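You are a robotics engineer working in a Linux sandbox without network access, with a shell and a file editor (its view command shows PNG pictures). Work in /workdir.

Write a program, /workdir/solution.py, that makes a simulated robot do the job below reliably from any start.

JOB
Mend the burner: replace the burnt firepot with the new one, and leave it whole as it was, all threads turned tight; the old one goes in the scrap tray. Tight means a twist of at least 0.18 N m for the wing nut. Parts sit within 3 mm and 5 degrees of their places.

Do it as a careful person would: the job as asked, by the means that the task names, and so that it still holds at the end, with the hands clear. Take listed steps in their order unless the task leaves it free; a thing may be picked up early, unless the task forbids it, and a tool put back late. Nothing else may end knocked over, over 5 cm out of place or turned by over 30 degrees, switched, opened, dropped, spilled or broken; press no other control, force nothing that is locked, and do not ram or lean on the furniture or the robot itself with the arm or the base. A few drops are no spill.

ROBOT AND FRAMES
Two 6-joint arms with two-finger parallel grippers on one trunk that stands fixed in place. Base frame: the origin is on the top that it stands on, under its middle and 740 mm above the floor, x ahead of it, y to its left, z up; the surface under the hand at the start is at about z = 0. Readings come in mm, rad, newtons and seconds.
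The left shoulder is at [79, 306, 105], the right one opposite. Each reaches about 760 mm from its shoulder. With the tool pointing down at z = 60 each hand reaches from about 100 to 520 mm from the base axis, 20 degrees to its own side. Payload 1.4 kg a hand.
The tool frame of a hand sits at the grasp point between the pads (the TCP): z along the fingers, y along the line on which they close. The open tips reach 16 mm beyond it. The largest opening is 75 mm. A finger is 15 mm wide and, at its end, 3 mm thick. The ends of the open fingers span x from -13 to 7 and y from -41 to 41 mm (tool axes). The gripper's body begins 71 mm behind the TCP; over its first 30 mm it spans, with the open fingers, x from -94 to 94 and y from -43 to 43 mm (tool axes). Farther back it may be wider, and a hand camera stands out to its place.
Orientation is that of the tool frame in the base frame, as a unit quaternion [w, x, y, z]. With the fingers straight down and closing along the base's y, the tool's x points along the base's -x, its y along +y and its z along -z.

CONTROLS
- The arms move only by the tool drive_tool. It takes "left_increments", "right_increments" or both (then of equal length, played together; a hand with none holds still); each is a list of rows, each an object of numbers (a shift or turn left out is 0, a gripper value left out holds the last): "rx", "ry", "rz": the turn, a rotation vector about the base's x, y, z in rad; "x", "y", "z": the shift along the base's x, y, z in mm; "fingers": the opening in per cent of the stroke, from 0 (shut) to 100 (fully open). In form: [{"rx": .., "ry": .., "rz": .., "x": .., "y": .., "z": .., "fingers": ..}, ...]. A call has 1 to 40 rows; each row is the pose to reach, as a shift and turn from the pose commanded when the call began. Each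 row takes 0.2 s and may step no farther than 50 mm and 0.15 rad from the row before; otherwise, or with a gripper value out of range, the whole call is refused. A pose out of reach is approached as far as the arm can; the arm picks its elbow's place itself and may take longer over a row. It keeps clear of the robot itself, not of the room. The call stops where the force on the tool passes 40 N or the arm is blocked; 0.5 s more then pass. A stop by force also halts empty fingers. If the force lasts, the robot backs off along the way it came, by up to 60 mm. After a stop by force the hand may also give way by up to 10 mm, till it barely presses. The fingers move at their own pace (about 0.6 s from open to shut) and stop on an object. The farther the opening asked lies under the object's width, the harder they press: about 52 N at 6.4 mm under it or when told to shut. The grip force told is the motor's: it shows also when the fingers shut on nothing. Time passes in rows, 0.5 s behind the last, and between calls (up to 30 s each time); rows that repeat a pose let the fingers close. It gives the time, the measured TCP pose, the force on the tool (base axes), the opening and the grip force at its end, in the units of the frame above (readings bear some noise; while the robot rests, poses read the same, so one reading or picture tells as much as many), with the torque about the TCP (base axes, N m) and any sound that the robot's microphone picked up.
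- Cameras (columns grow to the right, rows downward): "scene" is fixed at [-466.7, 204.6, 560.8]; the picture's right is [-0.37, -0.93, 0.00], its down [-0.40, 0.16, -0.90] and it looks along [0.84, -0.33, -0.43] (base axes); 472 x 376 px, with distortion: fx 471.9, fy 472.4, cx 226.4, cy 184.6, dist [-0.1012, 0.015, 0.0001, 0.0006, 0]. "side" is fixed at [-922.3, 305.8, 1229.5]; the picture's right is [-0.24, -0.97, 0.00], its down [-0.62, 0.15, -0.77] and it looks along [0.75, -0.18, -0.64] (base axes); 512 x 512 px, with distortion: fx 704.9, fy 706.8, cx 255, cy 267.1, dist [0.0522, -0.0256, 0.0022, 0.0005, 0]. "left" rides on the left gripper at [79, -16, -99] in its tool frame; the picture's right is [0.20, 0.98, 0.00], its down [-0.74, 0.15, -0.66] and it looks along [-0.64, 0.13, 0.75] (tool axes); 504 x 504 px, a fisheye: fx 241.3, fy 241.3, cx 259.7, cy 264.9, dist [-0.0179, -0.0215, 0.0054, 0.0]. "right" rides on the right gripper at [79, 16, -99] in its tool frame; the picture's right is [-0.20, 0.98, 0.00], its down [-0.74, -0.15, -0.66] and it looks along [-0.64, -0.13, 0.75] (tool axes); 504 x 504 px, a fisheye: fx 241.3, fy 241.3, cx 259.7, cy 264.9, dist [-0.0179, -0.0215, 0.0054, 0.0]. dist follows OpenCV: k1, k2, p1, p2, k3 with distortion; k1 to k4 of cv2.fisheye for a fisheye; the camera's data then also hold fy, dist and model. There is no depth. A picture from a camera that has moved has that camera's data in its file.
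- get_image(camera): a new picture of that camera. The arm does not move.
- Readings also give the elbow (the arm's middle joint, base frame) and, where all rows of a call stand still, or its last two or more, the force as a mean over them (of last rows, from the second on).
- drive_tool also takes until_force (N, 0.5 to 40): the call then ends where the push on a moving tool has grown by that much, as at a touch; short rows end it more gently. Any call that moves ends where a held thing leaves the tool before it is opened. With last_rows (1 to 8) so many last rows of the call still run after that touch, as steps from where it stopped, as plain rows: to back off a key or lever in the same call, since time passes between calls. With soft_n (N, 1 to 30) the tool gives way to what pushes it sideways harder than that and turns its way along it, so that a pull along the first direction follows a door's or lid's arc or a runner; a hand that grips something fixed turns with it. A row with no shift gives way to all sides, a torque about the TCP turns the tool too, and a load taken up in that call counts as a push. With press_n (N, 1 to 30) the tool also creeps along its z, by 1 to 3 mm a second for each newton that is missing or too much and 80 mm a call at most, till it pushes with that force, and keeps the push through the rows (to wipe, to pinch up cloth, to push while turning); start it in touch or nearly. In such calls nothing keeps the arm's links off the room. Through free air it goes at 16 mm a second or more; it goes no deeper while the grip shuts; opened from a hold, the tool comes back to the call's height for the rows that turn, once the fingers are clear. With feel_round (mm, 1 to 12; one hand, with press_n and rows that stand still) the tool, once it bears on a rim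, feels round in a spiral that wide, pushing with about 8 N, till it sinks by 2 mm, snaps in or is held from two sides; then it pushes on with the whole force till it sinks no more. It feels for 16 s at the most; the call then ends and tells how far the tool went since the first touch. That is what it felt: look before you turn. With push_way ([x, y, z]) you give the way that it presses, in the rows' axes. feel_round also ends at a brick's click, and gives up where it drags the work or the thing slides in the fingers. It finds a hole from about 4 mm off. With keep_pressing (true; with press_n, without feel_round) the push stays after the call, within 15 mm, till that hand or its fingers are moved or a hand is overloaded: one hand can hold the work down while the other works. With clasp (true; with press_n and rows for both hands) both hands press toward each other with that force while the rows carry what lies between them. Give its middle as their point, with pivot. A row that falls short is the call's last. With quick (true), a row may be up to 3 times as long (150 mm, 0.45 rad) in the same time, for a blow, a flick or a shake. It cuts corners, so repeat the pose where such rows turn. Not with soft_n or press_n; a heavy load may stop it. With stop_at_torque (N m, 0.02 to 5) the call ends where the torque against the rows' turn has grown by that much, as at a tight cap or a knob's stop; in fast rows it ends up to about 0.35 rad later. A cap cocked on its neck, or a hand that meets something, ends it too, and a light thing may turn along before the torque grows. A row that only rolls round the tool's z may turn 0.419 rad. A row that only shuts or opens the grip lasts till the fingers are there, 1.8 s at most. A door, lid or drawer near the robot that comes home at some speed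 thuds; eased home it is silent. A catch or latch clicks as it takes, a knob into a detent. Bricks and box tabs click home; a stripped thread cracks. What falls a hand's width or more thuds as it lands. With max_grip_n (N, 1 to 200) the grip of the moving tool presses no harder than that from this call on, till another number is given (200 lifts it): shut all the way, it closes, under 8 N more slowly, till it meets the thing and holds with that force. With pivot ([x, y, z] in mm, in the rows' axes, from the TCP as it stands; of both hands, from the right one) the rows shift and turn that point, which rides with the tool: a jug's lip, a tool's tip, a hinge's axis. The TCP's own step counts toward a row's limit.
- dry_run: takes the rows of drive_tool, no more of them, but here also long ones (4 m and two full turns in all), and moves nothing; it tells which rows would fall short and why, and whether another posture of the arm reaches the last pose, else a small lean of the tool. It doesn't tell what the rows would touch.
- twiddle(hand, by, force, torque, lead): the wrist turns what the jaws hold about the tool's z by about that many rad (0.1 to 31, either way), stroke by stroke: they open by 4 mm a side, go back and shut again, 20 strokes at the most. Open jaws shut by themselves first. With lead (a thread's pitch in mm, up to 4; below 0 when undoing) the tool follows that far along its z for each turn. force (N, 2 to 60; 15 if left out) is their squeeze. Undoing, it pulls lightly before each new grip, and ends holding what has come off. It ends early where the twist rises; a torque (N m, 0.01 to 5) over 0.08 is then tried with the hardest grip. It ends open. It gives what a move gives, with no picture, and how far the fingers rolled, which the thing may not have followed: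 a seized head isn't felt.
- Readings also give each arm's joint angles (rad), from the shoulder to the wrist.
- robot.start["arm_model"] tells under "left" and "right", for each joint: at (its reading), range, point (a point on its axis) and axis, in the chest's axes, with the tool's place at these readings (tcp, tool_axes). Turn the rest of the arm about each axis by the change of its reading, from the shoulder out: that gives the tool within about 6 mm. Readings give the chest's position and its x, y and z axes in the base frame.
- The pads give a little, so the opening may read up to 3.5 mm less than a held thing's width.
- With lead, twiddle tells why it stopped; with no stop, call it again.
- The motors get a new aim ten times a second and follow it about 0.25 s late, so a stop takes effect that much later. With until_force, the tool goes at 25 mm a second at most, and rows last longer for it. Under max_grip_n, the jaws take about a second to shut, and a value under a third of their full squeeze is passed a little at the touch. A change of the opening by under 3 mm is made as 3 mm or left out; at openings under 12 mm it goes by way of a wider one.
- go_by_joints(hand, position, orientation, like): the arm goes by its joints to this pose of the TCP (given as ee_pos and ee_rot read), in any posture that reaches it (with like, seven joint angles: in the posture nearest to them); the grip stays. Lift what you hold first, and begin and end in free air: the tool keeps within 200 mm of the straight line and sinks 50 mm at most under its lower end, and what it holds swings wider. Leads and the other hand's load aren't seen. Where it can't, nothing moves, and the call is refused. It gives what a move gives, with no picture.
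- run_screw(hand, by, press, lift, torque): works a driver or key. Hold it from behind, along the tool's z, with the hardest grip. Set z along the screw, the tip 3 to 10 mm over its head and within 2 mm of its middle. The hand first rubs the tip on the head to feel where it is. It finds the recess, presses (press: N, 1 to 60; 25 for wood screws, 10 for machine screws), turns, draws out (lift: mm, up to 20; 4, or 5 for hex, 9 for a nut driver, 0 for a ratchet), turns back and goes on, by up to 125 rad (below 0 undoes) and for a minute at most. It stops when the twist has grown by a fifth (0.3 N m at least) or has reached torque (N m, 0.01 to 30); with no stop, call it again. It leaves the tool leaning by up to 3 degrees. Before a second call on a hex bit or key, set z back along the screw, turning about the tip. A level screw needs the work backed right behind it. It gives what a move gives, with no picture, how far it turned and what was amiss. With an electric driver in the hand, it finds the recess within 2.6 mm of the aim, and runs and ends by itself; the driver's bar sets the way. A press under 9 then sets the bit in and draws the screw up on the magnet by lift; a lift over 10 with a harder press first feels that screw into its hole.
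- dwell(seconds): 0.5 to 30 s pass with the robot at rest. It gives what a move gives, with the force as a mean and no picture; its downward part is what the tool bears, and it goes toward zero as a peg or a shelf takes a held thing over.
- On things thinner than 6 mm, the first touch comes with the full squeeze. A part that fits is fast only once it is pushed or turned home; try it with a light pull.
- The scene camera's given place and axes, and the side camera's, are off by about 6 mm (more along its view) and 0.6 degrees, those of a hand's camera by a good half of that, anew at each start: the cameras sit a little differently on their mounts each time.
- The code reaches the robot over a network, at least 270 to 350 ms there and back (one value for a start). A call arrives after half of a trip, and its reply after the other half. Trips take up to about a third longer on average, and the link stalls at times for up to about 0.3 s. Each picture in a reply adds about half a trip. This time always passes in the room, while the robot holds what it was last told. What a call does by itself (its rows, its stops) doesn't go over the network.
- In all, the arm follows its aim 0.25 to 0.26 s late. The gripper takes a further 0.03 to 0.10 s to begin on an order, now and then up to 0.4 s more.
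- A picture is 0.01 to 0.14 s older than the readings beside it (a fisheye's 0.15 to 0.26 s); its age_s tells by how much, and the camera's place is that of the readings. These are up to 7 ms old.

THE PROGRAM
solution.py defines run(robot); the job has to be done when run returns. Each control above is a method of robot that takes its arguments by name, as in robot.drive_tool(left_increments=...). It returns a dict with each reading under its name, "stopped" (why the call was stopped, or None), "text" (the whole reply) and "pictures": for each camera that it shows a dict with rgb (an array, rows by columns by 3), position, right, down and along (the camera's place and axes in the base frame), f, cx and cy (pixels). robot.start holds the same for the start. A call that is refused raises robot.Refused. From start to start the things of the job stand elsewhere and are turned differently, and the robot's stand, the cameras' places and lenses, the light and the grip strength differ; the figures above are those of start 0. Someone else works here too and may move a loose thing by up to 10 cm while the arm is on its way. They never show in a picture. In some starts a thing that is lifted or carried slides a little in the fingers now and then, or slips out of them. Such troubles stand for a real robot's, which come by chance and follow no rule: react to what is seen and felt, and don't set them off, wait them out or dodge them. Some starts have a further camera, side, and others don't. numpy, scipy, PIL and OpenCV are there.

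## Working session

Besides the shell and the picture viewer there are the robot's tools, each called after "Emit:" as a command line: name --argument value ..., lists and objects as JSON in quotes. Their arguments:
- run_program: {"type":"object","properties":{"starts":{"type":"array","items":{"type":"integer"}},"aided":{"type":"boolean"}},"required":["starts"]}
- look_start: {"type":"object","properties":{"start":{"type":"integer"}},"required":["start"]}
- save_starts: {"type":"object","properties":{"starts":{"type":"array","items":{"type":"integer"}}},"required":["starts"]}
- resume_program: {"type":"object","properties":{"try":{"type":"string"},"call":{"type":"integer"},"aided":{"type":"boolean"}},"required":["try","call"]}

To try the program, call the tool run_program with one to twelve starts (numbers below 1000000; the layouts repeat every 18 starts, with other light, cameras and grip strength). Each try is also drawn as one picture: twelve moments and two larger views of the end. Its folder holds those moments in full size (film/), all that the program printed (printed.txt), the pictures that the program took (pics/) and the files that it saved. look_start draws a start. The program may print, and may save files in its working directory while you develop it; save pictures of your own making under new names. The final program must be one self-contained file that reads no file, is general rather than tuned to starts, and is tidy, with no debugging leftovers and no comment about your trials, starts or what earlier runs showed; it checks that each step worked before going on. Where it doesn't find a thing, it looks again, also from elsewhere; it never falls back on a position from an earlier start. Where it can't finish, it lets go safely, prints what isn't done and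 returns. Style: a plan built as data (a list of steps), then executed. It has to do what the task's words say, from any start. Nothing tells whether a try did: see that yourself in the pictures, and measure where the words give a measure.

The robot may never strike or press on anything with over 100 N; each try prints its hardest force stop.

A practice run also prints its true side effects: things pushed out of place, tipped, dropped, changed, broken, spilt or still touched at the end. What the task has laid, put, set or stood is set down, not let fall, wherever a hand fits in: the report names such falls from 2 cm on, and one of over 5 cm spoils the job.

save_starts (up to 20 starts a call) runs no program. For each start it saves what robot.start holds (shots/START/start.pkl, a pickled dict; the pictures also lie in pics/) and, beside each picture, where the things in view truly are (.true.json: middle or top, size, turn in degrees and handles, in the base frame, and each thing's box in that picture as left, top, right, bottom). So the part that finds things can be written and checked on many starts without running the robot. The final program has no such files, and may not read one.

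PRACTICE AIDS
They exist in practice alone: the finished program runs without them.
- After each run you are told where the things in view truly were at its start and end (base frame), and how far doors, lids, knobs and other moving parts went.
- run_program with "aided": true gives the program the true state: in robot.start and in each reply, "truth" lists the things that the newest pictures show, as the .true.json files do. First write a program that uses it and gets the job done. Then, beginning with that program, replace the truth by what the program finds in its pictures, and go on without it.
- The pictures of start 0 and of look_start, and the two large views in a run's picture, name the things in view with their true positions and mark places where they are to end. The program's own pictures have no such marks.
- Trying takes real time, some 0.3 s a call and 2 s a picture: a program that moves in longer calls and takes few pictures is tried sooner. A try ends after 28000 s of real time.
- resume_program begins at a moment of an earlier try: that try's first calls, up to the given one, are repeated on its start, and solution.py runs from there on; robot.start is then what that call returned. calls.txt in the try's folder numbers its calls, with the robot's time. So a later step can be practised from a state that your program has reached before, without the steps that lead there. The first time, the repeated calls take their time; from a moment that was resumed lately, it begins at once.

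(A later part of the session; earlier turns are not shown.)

```bash
cd /workdir; cat src/g_*.py
```

```text
# ---------------------------------------------------------------- finding the things

TABLE_SPAN, CELL = np.array([[0.0, -760.0], [920.0, 760.0]]), 8.0
LOOKS = (36, 32, 18, 8)


def ramp(values, zero, one):
    return np.clip((values - zero) / (one - zero), 0, 1)


def colours(picture):
    """For each pixel, how much it looks like the yellow table and like the red tray; and its look beside the table's.

    A look is a cell in the space of two hues, brightness and texture."""
    if not hasattr(picture, "classes"):
        r, g, b = np.moveaxis(np.log(cv2.GaussianBlur(picture.rgb.astype(np.float32), (0, 0), 0.9) + 6), -1, 0)
        warm, yellow = r - g, g - b
        likely = (warm > 0) & (warm < 0.4) & (yellow > 0.25) & (g > 4)
        w, y, lit = [np.median(v[likely]) for v in (warm, yellow, g)] if likely.sum() > 500 else (0.2, 0.5, 5.0)
        table = ramp(yellow, 0.5 * y, 0.7 * y) * ramp(abs(warm - w), 0.25, 0.15) * ramp(g - lit, -1.5, -1.1)
        texture = cv2.GaussianBlur(np.hypot(*np.gradient(g)), (0, 0), 1.5)
        looks = np.array([(warm - w + 0.8) / 0.06, (yellow - y + 1.2) / 0.08, (g - lit + 3.4) / 0.25,
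                          np.log(texture / 0.008 + 1e-6) / 0.45])
        picture.classes = np.dstack([table, ramp(warm - w, 0.3, 0.45)]).astype(np.float32)
        picture.looks = np.ravel_multi_index(looks.astype(int), LOOKS, "clip")
    return picture.classes, picture.looks


def likeness(picture, part):
    """For each pixel, how much more its look goes with the part than with the picture at large.

    Texture counts only for a small part, which has it all over."""
    def spread(looks):
        counts = np.bincount(looks, minlength=np.prod(LOOKS)).reshape(LOOKS)
        return ndimage.gaussian_filter(counts / len(looks), [0.9] * 3 + [0.9 if part.high[0] < 25 else 8])

    present = colours(picture)[1]
    own, usual = spread(np.concatenate(part.looks)), spread(present[picture.inside(np.dstack(np.indices(present.shape)[::-1]))])
    return (own / (own + 3 * usual + 2e-6)).astype(np.float32).ravel()[present]


def colours_at(picture, camera, points):
    """The two colour classes at points of the base frame, and whether the points are in the picture."""
    pixels = picture.pixels(carry(inv(camera), points))
    table, red = np.moveaxis(sample(colours(picture)[0], pixels), -1, 0)
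    return table, red, picture.inside(pixels)


def plane(span, step, height=0.0):
    """A grid of points over a span of x and y."""
    axes = [np.arange(low, high + step / 2, step) for low, high in zip(*span)]
    return np.stack(np.meshgrid(*axes, [height], indexing="ij"), -1)[:, :, 0]


def stencil(length, width, yaw, step, reach, middle=(0, 0)):
    """A turned rectangle on a grid of this step, with soft edges."""
    reach = step * np.ceil(reach / step)
    local = plane([(-reach, -reach), (reach, reach)], step) @ spin(yaw)
    beyond = (np.abs(local[..., :2] - middle) - [length / 2, width / 2]).max(-1)
    return ramp(beyond, step / 2, -step / 2).astype(np.float32)


def mean_under(layer, weights):
    return cv2.filter2D(layer.astype(np.float32), -1, weights / weights.sum(), borderType=cv2.BORDER_CONSTANT)


def stands_out(picture, thing, pose, screens):
    """How well the thing's top shows at this pose in the camera's frame, with the table all round it."""
    length, width, height = thing.patch
    border = 8 + 0.15 * width
    top = plane(np.outer([-0.4, 0.4], [length, width]), width / 6, height).reshape(-1, 3)
    edge = Shape(border)
    for z in (0, height):
        edge.loop(ring(length + 2 * border, width + 2 * border, border, z, 1))
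    eye = inv(pose)[:3, 3]
    around = edge.edges[~thing.shape.hides(eye, 3 * edge.edges[:, :3] - 2 * eye, border / 2), :3]
    points = carry(pose, np.vstack([top, around]))
    table, red, shown = colours_at(picture, np.eye(4), points)
    right = np.r_[(red if thing.red else 1 - table)[:len(top)], table[len(top):]]
    right = np.where(shown & unhidden(points, screens), right, 0.5)
    return right[:len(top)].mean() * right[len(top):].sum() / max(len(around), 1)


def patches(picture, camera, thing, span):
    """Poses on the table at which the picture shows a patch of about the thing's size amid bare table."""
    length, width, height = thing.patch
    step, border = np.clip(width / 10, 2.5, 8), 8 + 0.15 * width
    top = plane(span, step, height)
    table, red, shown = colours_at(picture, camera, top)
    below, _, shown_below = colours_at(picture, camera, top * [1, 1, 0])
    inner = np.where(shown, red if thing.red else 1 - table, 0.4)
    outer = np.maximum(np.where(shown, table, 0.4), 0.7 * below * shown_below)
    yaws = np.arange(0, np.pi, np.pi / 18 if length > width else np.pi)
    scores = []
    for yaw in yaws:
        own, near, far = (stencil(length + k * border, width + k * border, yaw, step, 0.7 * length + 2 * border)
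                          for k in (-0.2, 0.6, 2.6))
        scores.append(mean_under(inner, own) * mean_under(outer, far - near))
    best = cv2.GaussianBlur(np.max(scores, 0), (0, 0), 1)
    peaks = np.argwhere((best == cv2.dilate(best, np.ones((9, 9)))) & (best > 0.4))
    peaks = sorted(map(tuple, peaks), key=lambda cell: -best[cell])[:30]
    return [flat(*top[cell][:2], yaws[np.argmax([score[cell] for score in scores])]) for cell in peaks]


def on_map(chart, points):
    """The values of a chart of the table at points of the base frame."""
    cells = (points[..., 1::-1] - TABLE_SPAN[0, ::-1]) / CELL
    return sample(np.pad(chart.astype(np.float32), 1), cells + 1)


def bare_table(views):
    """A chart of where some of the views, each a picture and its camera's pose, show the table itself."""
    cells = plane(TABLE_SPAN, CELL)
    seen = [colours_at(picture, camera, cells) for picture, camera in views]
    return np.max([cv2.morphologyEx(table * shown, cv2.MORPH_OPEN, np.ones((3, 3))) for table, _, shown in seen], 0)


def leaflet_pose(views, bare):
    """Where a leaflet best explains what is hidden of the table, and how well."""
    top = np.zeros(bare.shape, np.uint8)
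    cv2.fillConvexPoly(top, cv2.convexHull(np.argwhere(bare > 0.5)[:, ::-1].astype(np.int32)), 1)
    card = np.linspace(*LEAFLET_CARD, 11)[1::2]
    layers = np.zeros((len(card),) + bare.shape)
    for (picture, camera), (layer, (_, height)) in itertools.product(views, zip(layers, card)):
        eye, points = camera[:3, 3], plane(TABLE_SPAN, CELL, height)
        table, _, shown = colours_at(picture, camera, points)
        behind = on_map(top, eye + (points - eye) * eye[2] / max(eye[2] - height, 1))
        layer += shown * ((1 - table) * behind - 2 * table) / len(views)
    length, width = LEAFLET_FOOT
    yaws = np.arange(0, 2 * np.pi, np.pi / 72)
    scores = []
    for yaw in yaws:
        foot, wider = (stencil(length + more, width + more, yaw, CELL, 290) for more in (0, 50))
        scores.append(mean_under(bare, wider - foot) - 4 * mean_under(bare, foot) + 0.2 * sum(
            mean_under(layer, stencil(length, CELL, yaw, CELL, 240, (0, y))) for layer, (y, _) in zip(layers, card)))
    k, i, j = np.unravel_index(np.argmax(scores), np.shape(scores))
    return flat(*(TABLE_SPAN[0] + CELL * np.array([i, j])), yaws[k]), scores[k][i, j]


def filling(thing, count, random):
    """Points strewn through a thing."""
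    points = random.uniform(thing.low, thing.high, (20 * count, 3))
    inside = [(points @ planes[:, :3].T + planes[:, 3]).max(1) < 0 for planes in thing.shape.solids]
    return points[np.any(inside, 0)][:count]


class Cloud:
    """Evidence for a part at each cell of a box over the table."""

    def __init__(self, part, reach, evidence, random):
        self.part, self.random = part, random
        self.corner, self.step = np.r_[part.place[:2] - reach, -12.0], max(reach / 70, 2.0)
        cells = np.moveaxis(np.indices((int(2 * reach / self.step),) * 2 + (int(156 / self.step),)), 0, -1)
        self.values = evidence(self.corner + self.step * cells.reshape(-1, 3)).reshape(cells.shape[:3])
        self.body = filling(part, 70, random) - part.middle

    def score(self, axes, middles):
        """The mean evidence within the part, for each of these axes and places of its middle."""
        cells = (middles[..., None, :] + self.body @ np.swapaxes(axes, -1, -2) - self.corner) / self.step
        return ndimage.map_coordinates(self.values, np.moveaxis(cells, -1, 0), order=1, cval=-0.4).mean(-1)

    def poses(self, count=2400):
        """For each lie, level or askew, different poses at which the part scores best, with their scores."""
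        def turns(spread):
            return Rotation.from_rotvec(random.normal(0, spread, (count, 3)) * np.where(askew[:, None], 1, UP)).as_matrix()

        part, random, askew = self.part, self.random, np.arange(count) % 2 == 1
        odds = np.maximum(ndimage.gaussian_filter(self.values, 0.2 * part.high[1] / self.step + 0.5), 0).ravel() ** 4 + 1e-30
        cells = random.choice(odds.size, count, p=odds / odds.sum())
        middles = self.corner + self.step * np.transpose(np.unravel_index(cells, self.values.shape))
        lies = random.integers(len(part.lies), size=count)
        axes = turns(0.3) @ [spin(random.uniform(0, 2 * np.pi)) @ tilted(part.lies[i].tilt) for i in lies]
        scores = self.score(axes, middles)
        for spread in part.high[0] * np.geomspace(1, 0.06, 50):
            tries = turns(0.003 * spread) @ axes, middles + random.normal(0, 0.3 * spread, (count, 3))
            new = self.score(*tries)
            better = new > scores
            axes[better], middles[better], scores[better] = tries[0][better], tries[1][better], new[better]
        found = []
        for kind in np.unique(2 * lies + askew):
            left = np.flatnonzero(2 * lies + askew == kind)
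            found.append([])
            while len(left) and len(found[-1]) < 24:
                i = left[scores[left].argmax()]
                found[-1].append((scores[i], frame(middles[i] - axes[i] @ part.middle, axes[i])))
                alike = np.einsum("nij,ij->nj", axes[left], axes[i])
                turned = 3 - np.abs(alike[:, :2]).sum(1) - alike[:, 2] > (6 / part.high[0]) ** 2
                left = left[turned | (np.linalg.norm(middles[left] - middles[i], axis=1) > 15)]
        return found


class Eyes:
    """Draws what is known of the things, and of the hands that look at them, out of pictures."""

    def __init__(self, belief, things):
        self.belief, self.things = belief, things
        self.random = np.random.default_rng(0)
        self.free_table = None

    def scenery(self, picture, thing):
        """The thing's shape with the larger parts on it, and all else that may hide it."""
        shape, back = Shape().add(thing.shape), inv(picture.pose_at(self.belief.mean))
        screens = [(picture.fingers, inv(picture.hand.mount), 1.5)]
        for other in self.things:
            if other.holder is thing and other.patch[1] > 20:
                shape.add(other.shape, other.local)
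            elif other is not thing and other.known:
                screens.append((other.shape, back @ other.pose, -0.3 if other is thing.holder else 1.0))
        return shape, screens

    def view(self, picture, thing):
        """The thing's expected pose in the camera's frame, and how that changes with the belief."""
        def pose_at(mean):
            return inv(picture.pose_at(mean)) @ thing.pose_at(mean)

        parts = np.r_[picture.hand.part, thing.part, thing.holder.part if isinstance(thing.holder, Thing) else []]
        return pose_at(self.belief.mean), self.belief.slope(pose_at, parts.astype(int))

    def expected(self, picture, thing):
        """The best fit near the pose that the thing is believed to have."""
        guess, slope = self.view(picture, thing)
        cover = slope @ self.belief.cover @ slope.T
        spread = np.sqrt(np.diag(cover))
        shape, screens = self.scenery(picture, thing)
        reach = int(np.clip(6 + 700 * spread[:3].max() / norm(guess[:3, 3]), 8, 60))
        turns = np.arange(1, min(2 * spread[5], np.pi / 2) * thing.high[0] / 5 + 0.5) * 5 / thing.high[0]
        loose = 4 * cover + doubt(1.0, 0.5, thing.high * [0, 0, 0.7])
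        guesses = [guess @ flat(0, 0, yaw) for yaw in np.r_[0, turns, -turns]]
        return locate(picture, shape, guesses, loose, screens, reach)

    def elsewhere(self, picture, thing):
        """The best fit among the patches that may be the thing: near its last place, if it had one."""
        camera = picture.pose_at(self.belief.mean)
        span = thing.pose[:2, 3] + np.outer([-1, 1], [150 + thing.high[0]] * 2) if thing.known else TABLE_SPAN
        shape, screens = self.scenery(picture, thing)
        poses = [inv(camera) @ pose for pose in patches(picture, camera, thing, span)]
        scores = [stands_out(picture, thing, pose, screens) for pose in poses]
        turns = np.arange(0, np.pi, np.pi / 10) if thing.patch[0] == thing.patch[1] else [0, 0.08, -0.08]
        loose = doubt([12, 12, 10], [3, 3, 8], (0, 0, thing.patch[2]))
        fits = [locate(picture, shape, [poses[i] @ flat(0, 0, yaw) for yaw in turns], loose, screens, 8)
                for i in np.argsort(scores)[::-1][:3] if scores[i] > 0.45]
        for fit in fits:
            fit.colour = stands_out(picture, thing, fit.pose, screens)
        return max(fits, key=lambda fit: fit.merit * fit.colour, default=Fit(np.eye(4)))

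    def learn(self, picture, thing, fit, rough=0.0):
        guess, slope = self.view(picture, thing)
        noise = 4 * fit.cover + doubt(0.1, 0.05, thing.high * [0, 0, 0.7])
        noise += doubt(rough, 0.2 * rough, inv(fit.pose)[:3, 3])
        self.belief.learn(slope, apart(guess, fit.pose), noise)

    def alike(self, picture, thing, fit):
        """The fit, or its like turned by half a turn, whichever is nearer to the thing's believed pose."""
        guess = self.view(picture, thing)[0]
        if abs(yaw_of(inv(guess) @ fit.pose)) > np.pi / 2:
            half = block_diag(spin(np.pi), spin(np.pi))
            fit.pose, fit.cover = fit.pose @ flat(0, 0, np.pi), half @ fit.cover @ half
        return fit

    def agrees(self, picture, thing, fit):
        guess, slope = self.view(picture, thing)
        return self.belief.surprise(slope, apart(guess, fit.pose), 4 * fit.cover + doubt(3, 1.5)) < 25

    def adopt(self, picture, thing, fit, rough=0.0):
        """Take it that the thing stands on the table where this fit shows it."""
        pose = picture.pose_at(self.belief.mean) @ fit.pose
        thing.set(None, flat(*pose[:2, 3], yaw_of(pose)), (80, 80, 2.5), (0.3, 0.3, 20))
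        self.learn(picture, thing, fit, rough)

    def discover(self, pictures, thing):
        """Search all these pictures for a thing; take the clearest sighting, then all that agree with it."""
        thing.found = False
        sightings = [(self.elsewhere(picture, thing), picture) for picture in pictures]
        for fit, picture in sorted(sightings, key=lambda sighting: -sighting[0].merit):
            if fit.share * fit.colour > 0.52:
                fit = self.alike(picture, thing, fit)
                if not thing.found:
                    self.adopt(picture, thing, fit, 2.0)
                elif self.agrees(picture, thing, fit):
                    self.learn(picture, thing, fit, 2.0)
        return thing.found

    def see(self, picture, thing):
        """Correct what is known of a thing from a new picture; tells whether it shows there."""
        if thing.holder is None:
            place = picture.hand.tool[:3, 3]
            same = thing.seen_from is not None and thing.seen_from[0] is picture.hand
            far = min(norm(place - thing.seen_from[1]) / 250, 1) if same else 1
            thing.loosen(np.array([1, 1, 0]) * (0.15 + 3 * far), (0, 0, 0.1 + 0.6 * far))
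            self.belief.fade(thing.part[2:5], np.exp(-far), thing.slack[2:5])
            thing.seen_from = picture.hand, place
        elif thing.holder is picture.hand:
            thing.loosen((0.3, 0.05, 0.3), (0.1, 1, 0.1))
        fit = self.expected(picture, thing)
        if fit.share < 0.62 and thing.holder is picture.hand:
            thing.loosen((2.5, 0.2, 2.5), (0.3, 6, 0.3))
            fit = max(fit, self.expected(picture, thing), key=lambda fit: fit.merit)
        elif fit.share < 0.62 and thing.holder is None and tilt_of(thing.pose) < 0.1:
            other = self.elsewhere(picture, thing)
            if other.share * other.colour > 0.42 and other.merit > 1.1 * fit.merit:
                fit = self.alike(picture, thing, other)
                if not self.agrees(picture, thing, fit):
                    self.adopt(picture, thing, fit)
                    return True
        shows = fit.share > 0.42 and fit.count > 6 + 0.4 * thing.high[0]
        if shows:
            self.learn(picture, thing, fit)
            for part in self.things:
                if part.lies and thing in (part, part.holder):
                    self.note_looks(picture, part)
        return shows

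    # -- parts that have fallen

    def note_looks(self, picture, part):
        points = carry(inv(picture.pose_at(self.belief.mean)) @ part.pose, filling(part, 150, self.random))
        pixels = picture.pixels(points[unhidden(points, self.scenery(picture, part)[1])])
        columns, rows = np.round(pixels[picture.inside(pixels)]).astype(int).T
        part.looks = [*part.looks[-12:], colours(picture)[1][rows, columns]]

    def strange(self, picture, part):
        """For each pixel, how much it shows something else where nothing known hides the table."""
        camera = picture.pose_at(self.belief.mean)
        rays = picture.rays(np.dstack(np.mgrid[:picture.height:3, :picture.width:3][::-1]) + 1)
        points = rays * camera[2, 3] / np.maximum(-rays @ camera[2, :3], 0.05)[..., None]
        screens = [(shape, place, 5) for shape, place, _ in self.scenery(picture, part)[1]]
        free = on_map(self.free_table > 20, carry(camera, points))
        free[free > 0] *= unhidden(points[free > 0], screens)
        return cv2.resize(free, (picture.width, picture.height)) * (1 - colours(picture)[0][..., 0])

    def signs(self, picture, part):
        """For each pixel, how much it speaks for the part."""
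        like = likeness(picture, part)
        return like if part.lies is NUT_LIES else np.maximum(like * 0.85, self.strange(picture, part))

    def evidence(self, pictures, part, points):
        """For each point, how much the pictures speak for the part being there."""
        total = np.zeros(len(points), np.float32)
        views = [carry(inv(picture.pose_at(self.belief.mean)), points) for picture in pictures]
        pixels = [picture.pixels(view) for picture, view in zip(pictures, views)]
        likes = [sample(self.signs(picture, part), spots) for picture, spots in zip(pictures, pixels)]
        likely = np.max(likes, 0) > 0.3
        for picture, view, spots, like in zip(pictures, views, pixels, likes):
            shown = picture.inside(spots)
            shown[shown & likely] = unhidden(view[shown & likely], self.scenery(picture, part)[1])
            total += shown * (like - 0.4)
        gaps = [np.linalg.norm(points[likely] - other.place, axis=1) - 22 if other.lies is NUT_LIES
                else other.distance(points[likely]) + other.margin
                for other in self.things if other.known and other is not part]
        total[np.flatnonzero(likely)[np.min(gaps, 0) < -1.5]] = -0.6 * len(pictures)
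        return total / len(pictures)

    def fix_view(self, picture, mark):
        """Correct a picture's camera by a mark, if that is in view, and keep it so."""
        if picture.inside(picture.pixels(carry(self.view(picture, mark)[0], mark.middle))):
            self.see(picture, mark)
        camera = picture.pose_at(self.belief.mean)
        picture.pose_at = lambda mean: camera
        return picture

    def at_rest(self, part, pose):
        """The lie nearest to a pose; the pose made level, unless the part leans on something; whether it could be so."""
        lie, pose = max(((lie, pose @ flat(0, 0, yaw)) for lie in part.lies for yaw in (0, np.pi)),
                        key=lambda both: tilted(both[0].tilt)[2] @ both[1][2, :3])
        others, middle = [other for other in self.things if other.known and other is not part], carry(pose, part.middle)
        level = max(other.top * (np.abs(carry(inv(other.pose), middle)[:2]) < other.high[:2]).all() for other in others)
        rest = part.resting(lie.tilt)
        rest = flat(*middle[:2], yaw_of(pose @ inv(rest)), level) @ rest
        above = middle[2] - carry(rest, part.middle)[2]
        level = tilt_of(pose @ inv(rest)) < 0.1 + 3 / part.high[0] and abs(above) < 11
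        gap = min(other.distance(carry(pose, part.shape.edges[:, :3])).min() for other in others)
        return lie, rest if level or (gap > 7 and above < 15) else pose, level or abs(gap) < 7

    def track_down(self, pictures, part, reach):
        """Find a part within reach of its last place, however it lies: by its looks, then by its edges."""
        def fits(pose):
            return [locate(picture, part.shape, [inv(camera) @ pose], doubt(4, 3, part.middle), screen, 8, 1)
                    for picture, camera, screen in zip(pictures, cameras, screens)]

        def worth(pose, fits):
            score = cloud.score(pose[:3, :3], carry(pose, part.middle))
            return sum(fit.merit for fit in fits) * (1 if self.at_rest(part, pose)[2] else 0.7) * (1 + score - best)

        part.found = False
        cloud = Cloud(part, reach, lambda points: self.evidence(pictures, part, points), self.random)
        kinds = cloud.poses()
        best = max(kind[0][0] for kind in kinds)
        guesses = [pose for kind in kinds for score, pose in kind if score > min(best - 0.15, kind[0][0] - 0.06)]
        cameras = [picture.pose_at(self.belief.mean) for picture in pictures]
        screens = [self.scenery(picture, part)[1] for picture in pictures]
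        poses = []
        for picture, camera, screen in zip(pictures, cameras, screens):
            near = [inv(camera) @ pose for pose in guesses]
            poses += [camera @ fit.pose for fit in likely_fits(picture, part.shape, near, doubt(5, 8, part.middle), screen, 8, 8)]
        pose, seen = max(((pose, fits(pose)) for pose in poses), key=lambda both: worth(*both), default=(None, []))
        seen = [(picture, fit) for picture, fit in zip(pictures, seen) if fit.share > 0.42]
        if not seen or best + max(fit.share for _, fit in seen) < 0.55:
            return False
        part.set(None, pose, 15, 15)
        for picture, fit in seen:
            self.learn(picture, part, fit, 1.0)
        part.lie, pose, _ = self.at_rest(part, part.pose)
        level = tilt_of(pose @ inv(part.resting(part.lie.tilt))) < 0.001
        part.set(None, pose, (9, 9, 2.5), 0.8 if level else 2.5)
        return True
```

```bash
cd /workdir; sed -n 1,360p src/h_*.py
```

```text
# ---------------------------------------------------------------- turning a nut

STROKE_OPENING, THREAD_START, TIGHT = 55.0, 93.3, 0.3


class Strokes:
    """A hand's half turns about a stud, between the tool's yaws low and high in the burner's frame."""

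    def __init__(self, hand, seat, grasp, low):
        self.hand, self.seat, self.low, self.high = hand, seat, low, low + np.pi
        self.take(grasp)

    def take(self, grasp):
        self.grasp = flat(0, 0, -yaw_of(grasp @ frame(axes=DOWN))) @ grasp

    def upright(self, yaw, height):
        """The tool's pose at this yaw, with the nut's underside at this height."""
        return self.seat.support.pose @ flat(self.seat.x, 0, yaw, height) @ self.grasp

    def pose(self, yaw, height):
        """That pose, or one leant a little where the arm can't take it."""
        return self.hand.leaning(self.upright(yaw, height), 0.13, 0.02)

    def sweep(self, yaws, heights, step):
        """Joint goals from the first yaw and height to the second, in turns of at most step."""
        shares = paced(int(abs(yaws[1] - yaws[0]) / step) + 2)
        return [self.hand.posture(self.pose(np.interp(k, (0, 1), yaws), np.interp(k, (0, 1), heights))) for k in shares]

    def swing(self, yaws, height):
        """Open, and go round the nut for a new grip."""
        over = height + 3
        goals = self.sweep(yaws, (over, over), 0.38) + [self.hand.posture(self.pose(yaws[1], height))]
        self.hand.go(goals, STROKE_OPENING, wait=1, quick=True)

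    def comes_up(self, yaw, height):
        """Pull lightly; tells whether the nut comes along."""
        self.hand.go(self.sweep((yaw, yaw), (height, height + 10), 1), free=False)
        return self.hand.tool[2, 3] - self.pose(yaw, height)[2, 3] > 6


# ---------------------------------------------------------------- the job

# A place on a support: x and z there, the poses that fit with a cost for each, and the height at which a thing enters.
Seat = namedtuple("Seat", "support x z poses entry")

# A hand and a grasp with which something can be done, and what that costs.
Way = namedtuple("Way", "cost hand grasp")

# Views over the table, as the arm's swing toward the middle and the hand's roll.
OVERVIEWS = ([(0, 1.92), (0.7, 1.92), (0.7, -1.92), (0, -1.92)],
             [(-0.6, 1.92), (0.35, 1.2), (1.1, 1.92), (1.1, -1.92), (0.35, -1.2), (-0.6, -1.92)])

# Shifts of the aim, in the thing's axes, for one try after another at a close fit.
PECKS = [(0, 0), (0, 0), (1.2, 0), (-1.2, 0), (0, 1.2), (0, -1.2), (2.4, 0), (-2.4, 0)]


def tray_poses():
    """Poses of a pot in the tray, each with a cost: in its middle, or else toward an end or a side."""
    foot, poses = ring(80, 44, 4, 0), []
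    for yaw in np.radians(np.arange(0, 360, 15)):
        play = np.array([62, 47]) - 9 - (foot @ spin(yaw).T).max(0)[:2]
        for shift in np.array(list(itertools.product((0, -1, 1), repeat=2))) * play:
            if not shift.any() or play.min() > -3:
                poses.append((1.5 * abs(np.sin(yaw)) ** 0.5 + 10 * shift.any(), flat(*shift, yaw, TRAY_FLOOR)))
    return sorted(poses, key=first)


class Job:
    """The steps of the plan. Each starts from whatever state things are in, so it can be tried again."""

    def __init__(self, robot):
        belief = Belief()
        self.hands = [Hand(robot, side, belief) for side in ("left", "right")]
        self.things = {thing.name: thing for thing in (
            Thing("burner", base_shape(), belief, (180, 104, BASE_TOP), top=BASE_TOP),
            Thing("old pot", pot_shape(), belief, (88, 52, POT_HEIGHT), POT_LIES, 38, 1.0),
            Thing("new pot", pot_shape(), belief, (88, 52, POT_HEIGHT), POT_LIES, 38, 1.0),
            Thing("bar", bar_shape(), belief, (164, 28, 5), BAR_LIES, 22, 0.7),
            Thing("first nut", nut_shape(), belief, (13, 13, 9), NUT_LIES, 22),
            Thing("second nut", nut_shape(), belief, (13, 13, 9), NUT_LIES, 22),
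            Thing("tray", tray_shape(), belief, (130, 100, 22), top=TRAY_FLOOR, red=True),
            Thing("leaflet", leaflet_shape(), belief, margin=18),
            Thing("stand", stand_shape(), belief))}
        self.burner = burner = self.things["burner"]
        self.seats = {
            "pocket": Seat(burner, 0, POT_SEAT, [(0, flat(0, 0, yaw, POT_SEAT)) for yaw in (0, np.pi)], BASE_TOP - POT_SEAT),
            "pillars": Seat(burner, 0, BAR_SEAT, [(3 * yaw, flat(0, 0, yaw, BAR_SEAT)) for yaw in (0, np.pi)],
                            STUD_TOP - BAR_SEAT),
            "first stud": Seat(burner, -STUD_X, NUT_SEAT, None, STUD_TOP - NUT_SEAT),
            "second stud": Seat(burner, STUD_X, NUT_SEAT, None, STUD_TOP - NUT_SEAT),
            "tray": Seat(self.things["tray"], 0, TRAY_FLOOR, tray_poses(), None)}
        for name, seat in (("old pot", "pocket"), ("bar", "pillars"), ("first nut", "first stud"),
                           ("second nut", "second stud")):
            self.things[name].set(burner, flat(self.seats[seat].x, 0, 0, self.seats[seat].z))
        self.things["stand"].set(None, np.eye(4))
        self.room = Room(self.hands, list(self.things.values()))
        self.eyes = Eyes(belief, list(self.things.values()))
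        self.random = np.random.default_rng(0)
        self.busy = None
        self.failed = []

    # -- looking

    def wake(self):
        """Draw the hands back from the things, and lift them."""
        for hand in self.hands:
            hand.find_mount(hand.frame_picture(hand.robot.start["pictures"][hand.side]))
            foot = hand.linkage.foot[:3, 3]
            away = 120 * unit((foot - hand.tool[:3, 3]) * [1, 1, 0]) + [0, 28 * np.sign(foot[1]), 30]
            hand.go(hand.line(frame(away) @ hand.tool))
        self.rest()

    def rest(self):
        for hand in self.hands:
            self.room.settle(hand)

    def overview(self, views):
        pictures = []
        for hand, (swing, roll) in itertools.product(self.hands, views):
            self.room.travel(hand, high_posture(-swing * np.sign(hand.linkage.foot[1, 3]), roll))
            pictures.append(hand.look())
        return pictures

    def survey(self):
        """Find burner, tray, new pot and leaflet, and chart the free table."""
        pictures, wanted = [], [self.things[name] for name in ("burner", "tray", "new pot")]
        for views in OVERVIEWS:
            pictures += self.overview(views)
            wanted = [thing for thing in wanted if not self.eyes.discover(pictures, thing)]
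            if not wanted:
                break
        else:
            raise Trouble("I can't find the " + " and the ".join(thing.name for thing in wanted))
        views = [(picture, picture.pose_at(self.eyes.belief.mean)) for picture in pictures]
        bare = bare_table(views)
        self.eyes.free_table = CELL * ndimage.distance_transform_edt(np.pad(bare > 0.5, 1))[1:-1, 1:-1]
        pose, score = leaflet_pose(views, bare)
        if score > 0.45:
            self.things["leaflet"].set(None, pose)

    def watch(self, hand, *things):
        """Take a picture, and learn from it about these things and the hand's load; tells whether the last one shows."""
        if hand.load and not hand.holds(hand.load):
            raise Trouble("the %s has left the fingers" % hand.load.name)
        picture, shows = hand.look(), False
        for thing in filter(None, (hand.load, *things)):
            shows = self.eyes.see(picture, thing)
        return shows

    def viewpoints(self, hands, place, height):
        """Up to three postures of one of the hands, from which it sees a place from different sides."""
        def postures(hand):
            bearing = np.arctan2(*(place - hand.linkage.foot[:3, 3])[1::-1])
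            for roll in np.array([1.7, 0, -1.7]) + self.random.uniform(-0.2, 0.2, 3):
                for more, back in ((0, 0), (30, 0), (30, 60), (70, 0), (70, 130), (120, 220)):
                    pose = frame(place + spin(bearing) @ [-back, 0, height + more], spin(bearing + roll) @ DOWN)
                    posture, room = hand.solve(hand.leaning(pose))
                    if room > 0.03 and self.room.clearance(hand, posture)[0] > 25:
                        yield posture, 5 - (more + back) / 100 - abs(np.pi - tilt_of(hand.linkage.tool(posture)))
                        break

        views = {hand: list(postures(hand)) for hand in hands}
        hand = max(hands, key=lambda hand: sum(worth for _, worth in views[hand]) + (hand is self.busy))
        return [(hand, posture) for posture, _ in views[hand]]

    def pictures_of(self, place, height):
        """Pictures of a place from several sides, with the tool this high over it."""
        pictures = []
        for self.busy, posture in self.viewpoints(self.hands, place, height):
            self.room.travel(self.busy, posture, STROKE)
            pictures.append(self.eyes.fix_view(self.busy.look(), self.burner))
        return pictures

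    def search(self, part):
        """Find a part that has fallen or isn't where it was, and see how it lies."""
        last = part.pose
        pictures = self.pictures_of(part.place * [1, 1, 0], 185)
        for reach in (200, 420):
            if self.eyes.track_down(pictures, part, reach):
                if self.eyes.track_down(self.pictures_of(part.place, 45 + part.rise), part, 70):
                    return
            part.set(None, last)
            part.lose()
            pictures += self.overview(OVERVIEWS[0]) if reach < 400 else []
        raise Trouble("I can't find the " + part.name)

    def look_for(self, hand, thing):
        """Look from several sides round the last place of a thing that wasn't there."""
        for looker in [hand] + [other for other in self.hands if other is not hand and not hand.load]:
            for _, posture in self.viewpoints([looker], thing.place * [1, 1, 0], 185):
                self.room.travel(looker, posture)
                if self.watch(looker, thing):
                    return
        raise Trouble("I can't find the " + thing.name)

    def check(self, hand, thing):
        """See that a thing shows unless it is hidden; else look for it, or note that it must be searched for."""
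        if not self.watch(hand, thing) and self.room.hidden(hand, hand.tool, thing) < 0.4:
            if thing.lies:
                thing.lose()
            else:
                self.recover()
                self.look_for(hand, thing)
            raise Trouble("the %s wasn't in sight" % thing.name)

    def come_to(self, hand, goal, thing, height, opening=None):
        """Bring a hand this far over goal(), a tool pose that goes with the thing, and see that the thing is there."""
        planned, self.busy = goal(), hand
        self.room.travel(hand, hand.solve(hand.leaning(raised(planned, height)))[0], opening)
        self.check(hand, thing)
        if norm(goal()[:3, 3] - planned[:3, 3]) > 25 or hand.solve(goal())[1] < 0.005:
            raise Trouble("the %s isn't where it was" % thing.name)

    def aim(self, hand, goal, thing, within, looks=3, free=True):
        """Move to goal(), a tool pose that goes with the thing, and trim by pictures till it is this near."""
        for _ in range(looks):
            planned = goal()
            hand.reach(planned, within, free=free)
            self.check(hand, thing)
            if norm(goal()[:3, 3] - planned[:3, 3]) > 15:
                raise Trouble("the %s isn't where it was" % thing.name)
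            if hand.miss(goal()) < 1.2 * within:
                return
        hand.reach(goal(), within, free=free)

    # -- choosing hands, grasps and places

    def effort(self, hand, thing, grasp, pose, support=None, held=False):
        """How awkward it is to take or leave a thing at this pose."""
        tool = pose @ grasp.pose
        return self.room.effort(hand, [tool, withdrawn(tool, thing.rise)], grasp.hold.opening, thing, support,
                                thing.load(inv(grasp.pose)) if held else None)

    def way_in(self, hand, thing, grasp, seat):
        """The least effort with which this grasp serves a seat, and the pose or the strokes that go with it."""
        best = np.inf, None
        if seat.poses:
            for cost, pose in seat.poses:
                if cost < best[0]:
                    cost += self.effort(hand, thing, grasp, seat.support.pose @ pose, seat.support, True)
                    best = min(best, (cost, pose), key=first)
            return best
        outward = carry(seat.support.pose, [seat.x, 0, 0]) - hand.linkage.foot[:3, 3]
        low = np.arctan2(outward[1], outward[0]) - yaw_of(seat.support.pose) - np.pi / 2
        for shift in (0, -0.2, 0.2, -0.35, 0.35):
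            if abs(shift) < best[0]:
                strokes = Strokes(hand, seat, grasp.pose, low + shift)
                stops = list(itertools.product(strokes.low + np.linspace(0, np.pi, 9), (seat.z + 17, seat.z)))
                cost = abs(shift) + self.room.effort(hand, (strokes.pose(*stop) for stop in stops), STROKE_OPENING, thing,
                                                     seat.support)
                if cost < best[0]:
                    cost += 100 * max(norm(apart(strokes.upright(*stop), strokes.pose(*stop))[3:]) for stop in stops)
                best = min(best, (cost, strokes), key=first)
        return best

    def ways(self, thing, lie, price=lambda hand, grasp: 0):
        """The ways to hold a thing that lies so, cheapest first, where price tells what comes on top."""
        ways = [Way(cost + (hand is not self.busy) + price(hand, grasp), hand, grasp)
                for hand in self.hands for cost, grasp in thing.grasps(lie)]
        ways = sorted((way for way in ways if way.cost < np.inf), key=first)
        if not ways:
            raise Trouble("no hand reaches the place of the " + thing.name)
        return ways

    def ways_to(self, thing, seat):
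        return self.ways(thing, thing.lies[0], lambda hand, grasp: self.way_in(hand, thing, grasp, seat)[0])

    def ways_to_tip(self, thing):
        """The ways to hold a lying thing with which it can be let go a step nearer to standing."""
        def price(_, grasp):
            body, fingers = over_table(thing.resting(thing.lie.release) @ grasp.pose, grasp.hold.opening)
            return (max(22 - body, 0) / 9) ** 2 + max(-fingers, 0) if body > 0 and fingers > -4.5 else np.inf

        return self.ways(thing, thing.lie, price)

    def best_pick(self, thing, ways, pose, support=None, bound=np.inf):
        """Of these ways, the one in which a thing at this pose is taken best."""
        best = Way(bound, None, None)
        for (cost, hand, grasp), narrow in itertools.product(ways, (False, True)):
            if narrow:
                cost, grasp = cost + 4, Grasp(grasp.pose, grasp.hold._replace(opening=grasp.hold.width + 9))
            tool = pose @ grasp.pose
            if cost < best.cost:
                cost += self.effort(hand, thing, grasp, pose, support)
            if cost < best.cost and not thing.held:
                cost += 8 * sum(norm(apart(tool, other) * [1, 1, 1, 50, 50, 50]) < 15 for other in self.failed)
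                cost += 8 * self.room.hidden(hand, withdrawn(tool, thing.rise), thing.holder or thing)
            best = min(best, Way(cost, hand, grasp), key=first)
        return best

    def free_spot(self, thing, tilt, onward=None):
        """A pose on the free table at which a held thing can be left at this tilt, and then be taken in an onward way."""
        hand, grasp, rest = thing.holder, thing.grasp, thing.resting(tilt)
        body, fingers = over_table(rest @ grasp.pose, grasp.hold.opening)
        if min(body, fingers) < -6.5:
            return None
        rest = raised(rest, max(-fingers, 0))
        size = np.ptp(carry(rest, thing.corners), axis=0)[:2]
        spots = plane([(120, -600), (620, 600)], 25).reshape(-1, 3)
        spots = spots[on_map(self.eyes.free_table, spots) > 30 + size.min() / 2]
        poses = np.array([flat(x, y, yaw) for x, y, _ in spots for yaw in np.arange(0, 2 * np.pi, np.pi / 6)])
        cover = plane([-size / 2, size / 2], size.min() / 2, 10).reshape(-1, 3)
        points = np.einsum("nij,kj->nki", poses[:, :3, :3], cover) + poses[:, None, :3, 3]
        gaps = [other.distance(points) for other in self.room.obstacles() if other.holder is None]
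        gaps = np.min(gaps + [on_map(self.eyes.free_table, points) + 15], 0).min(1)
        costs = np.linalg.norm(poses[:, :3, 3] - hand.tool[:3, 3], axis=1) / 200 + (np.maximum(100 - gaps, 0) / 35) ** 2
        best, least = None, np.inf
        for i in np.flatnonzero(gaps > 35)[np.argsort(costs[gaps > 35])]:
            if costs[i] + (onward[0].cost if onward else 0) > least:
                break
            cost = costs[i] + self.effort(hand, thing, grasp, poses[i] @ rest, held=True)
            if onward and cost < least:
                way = self.best_pick(thing, onward, poses[i] @ rest, bound=least - cost)
                cost += way.cost if way.hand else np.inf
            if cost < least:
                best, least = poses[i] @ rest, cost
        return best

    # -- taking and leaving

    def pick(self, thing, way):
        def goal():
            return thing.pose @ way.grasp.pose

        hand, hold, mark = way.hand, way.grasp.hold, thing.holder or thing
        self.failed.append(goal())
        self.come_to(hand, goal, mark, thing.rise + 35, hold.opening)
        self.aim(hand, lambda: withdrawn(goal(), thing.rise), mark, 1.8, looks=2)
        tips = over_table(goal(), hold.opening)[1]
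        if tips - thing.underside < 1.5 and not (thing.standing and hold.leans):
            # What lies so low is caught only with the fingertips right down on its ground.
            self.aim(hand, lambda: withdrawn(goal(), 8), mark, 1.1, looks=2)
            if hand.lower(goal(), (-1, -4, -7)) > 7:
                raise Trouble("the fingers don't get down to the " + thing.name)
            hand.relax()
        else:
            self.aim(hand, goal, mark, 1.1, looks=2, free=tips > 6)
        hand.grip(hold.width + 7)
        hand.grip(0)
        thing.width = hold.width if hold.leans else max(hand.gap, 4)
        if not hand.holds(thing):
            thing.lose()
            raise Trouble("the fingers missed the " + thing.name)
        self.taken(hand, thing, nudged(way.grasp.pose, apart(goal(), hand.tool) * [1, 0, 1, 0, 1, 0]))
        if hand.drive(hand.line(raised(hand.tool, thing.rise), 8), free=False):
            thing.lose()
            hand.load = None
            raise Trouble("the %s didn't come along" % thing.name)
        self.failed.pop()
        self.watch(hand)
        hand.rise(25)

    def taken(self, hand, thing, grasp):
        thing.set(hand, inv(grasp), (1.0, 0.3, 1.0), (0.5, 1.5, 8 if thing.lie is NUT_LIES[0] else 0.5))
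        hand.load = thing

    def leave(self, thing, place, support, spread):
        """Open, note where the thing now lies, with the tilt that it has at this place, and rise clear of it."""
        hand = thing.holder
        hand.let_go(np.clip(thing.width + 15, thing.lie.hold.opening, STROKE))
```

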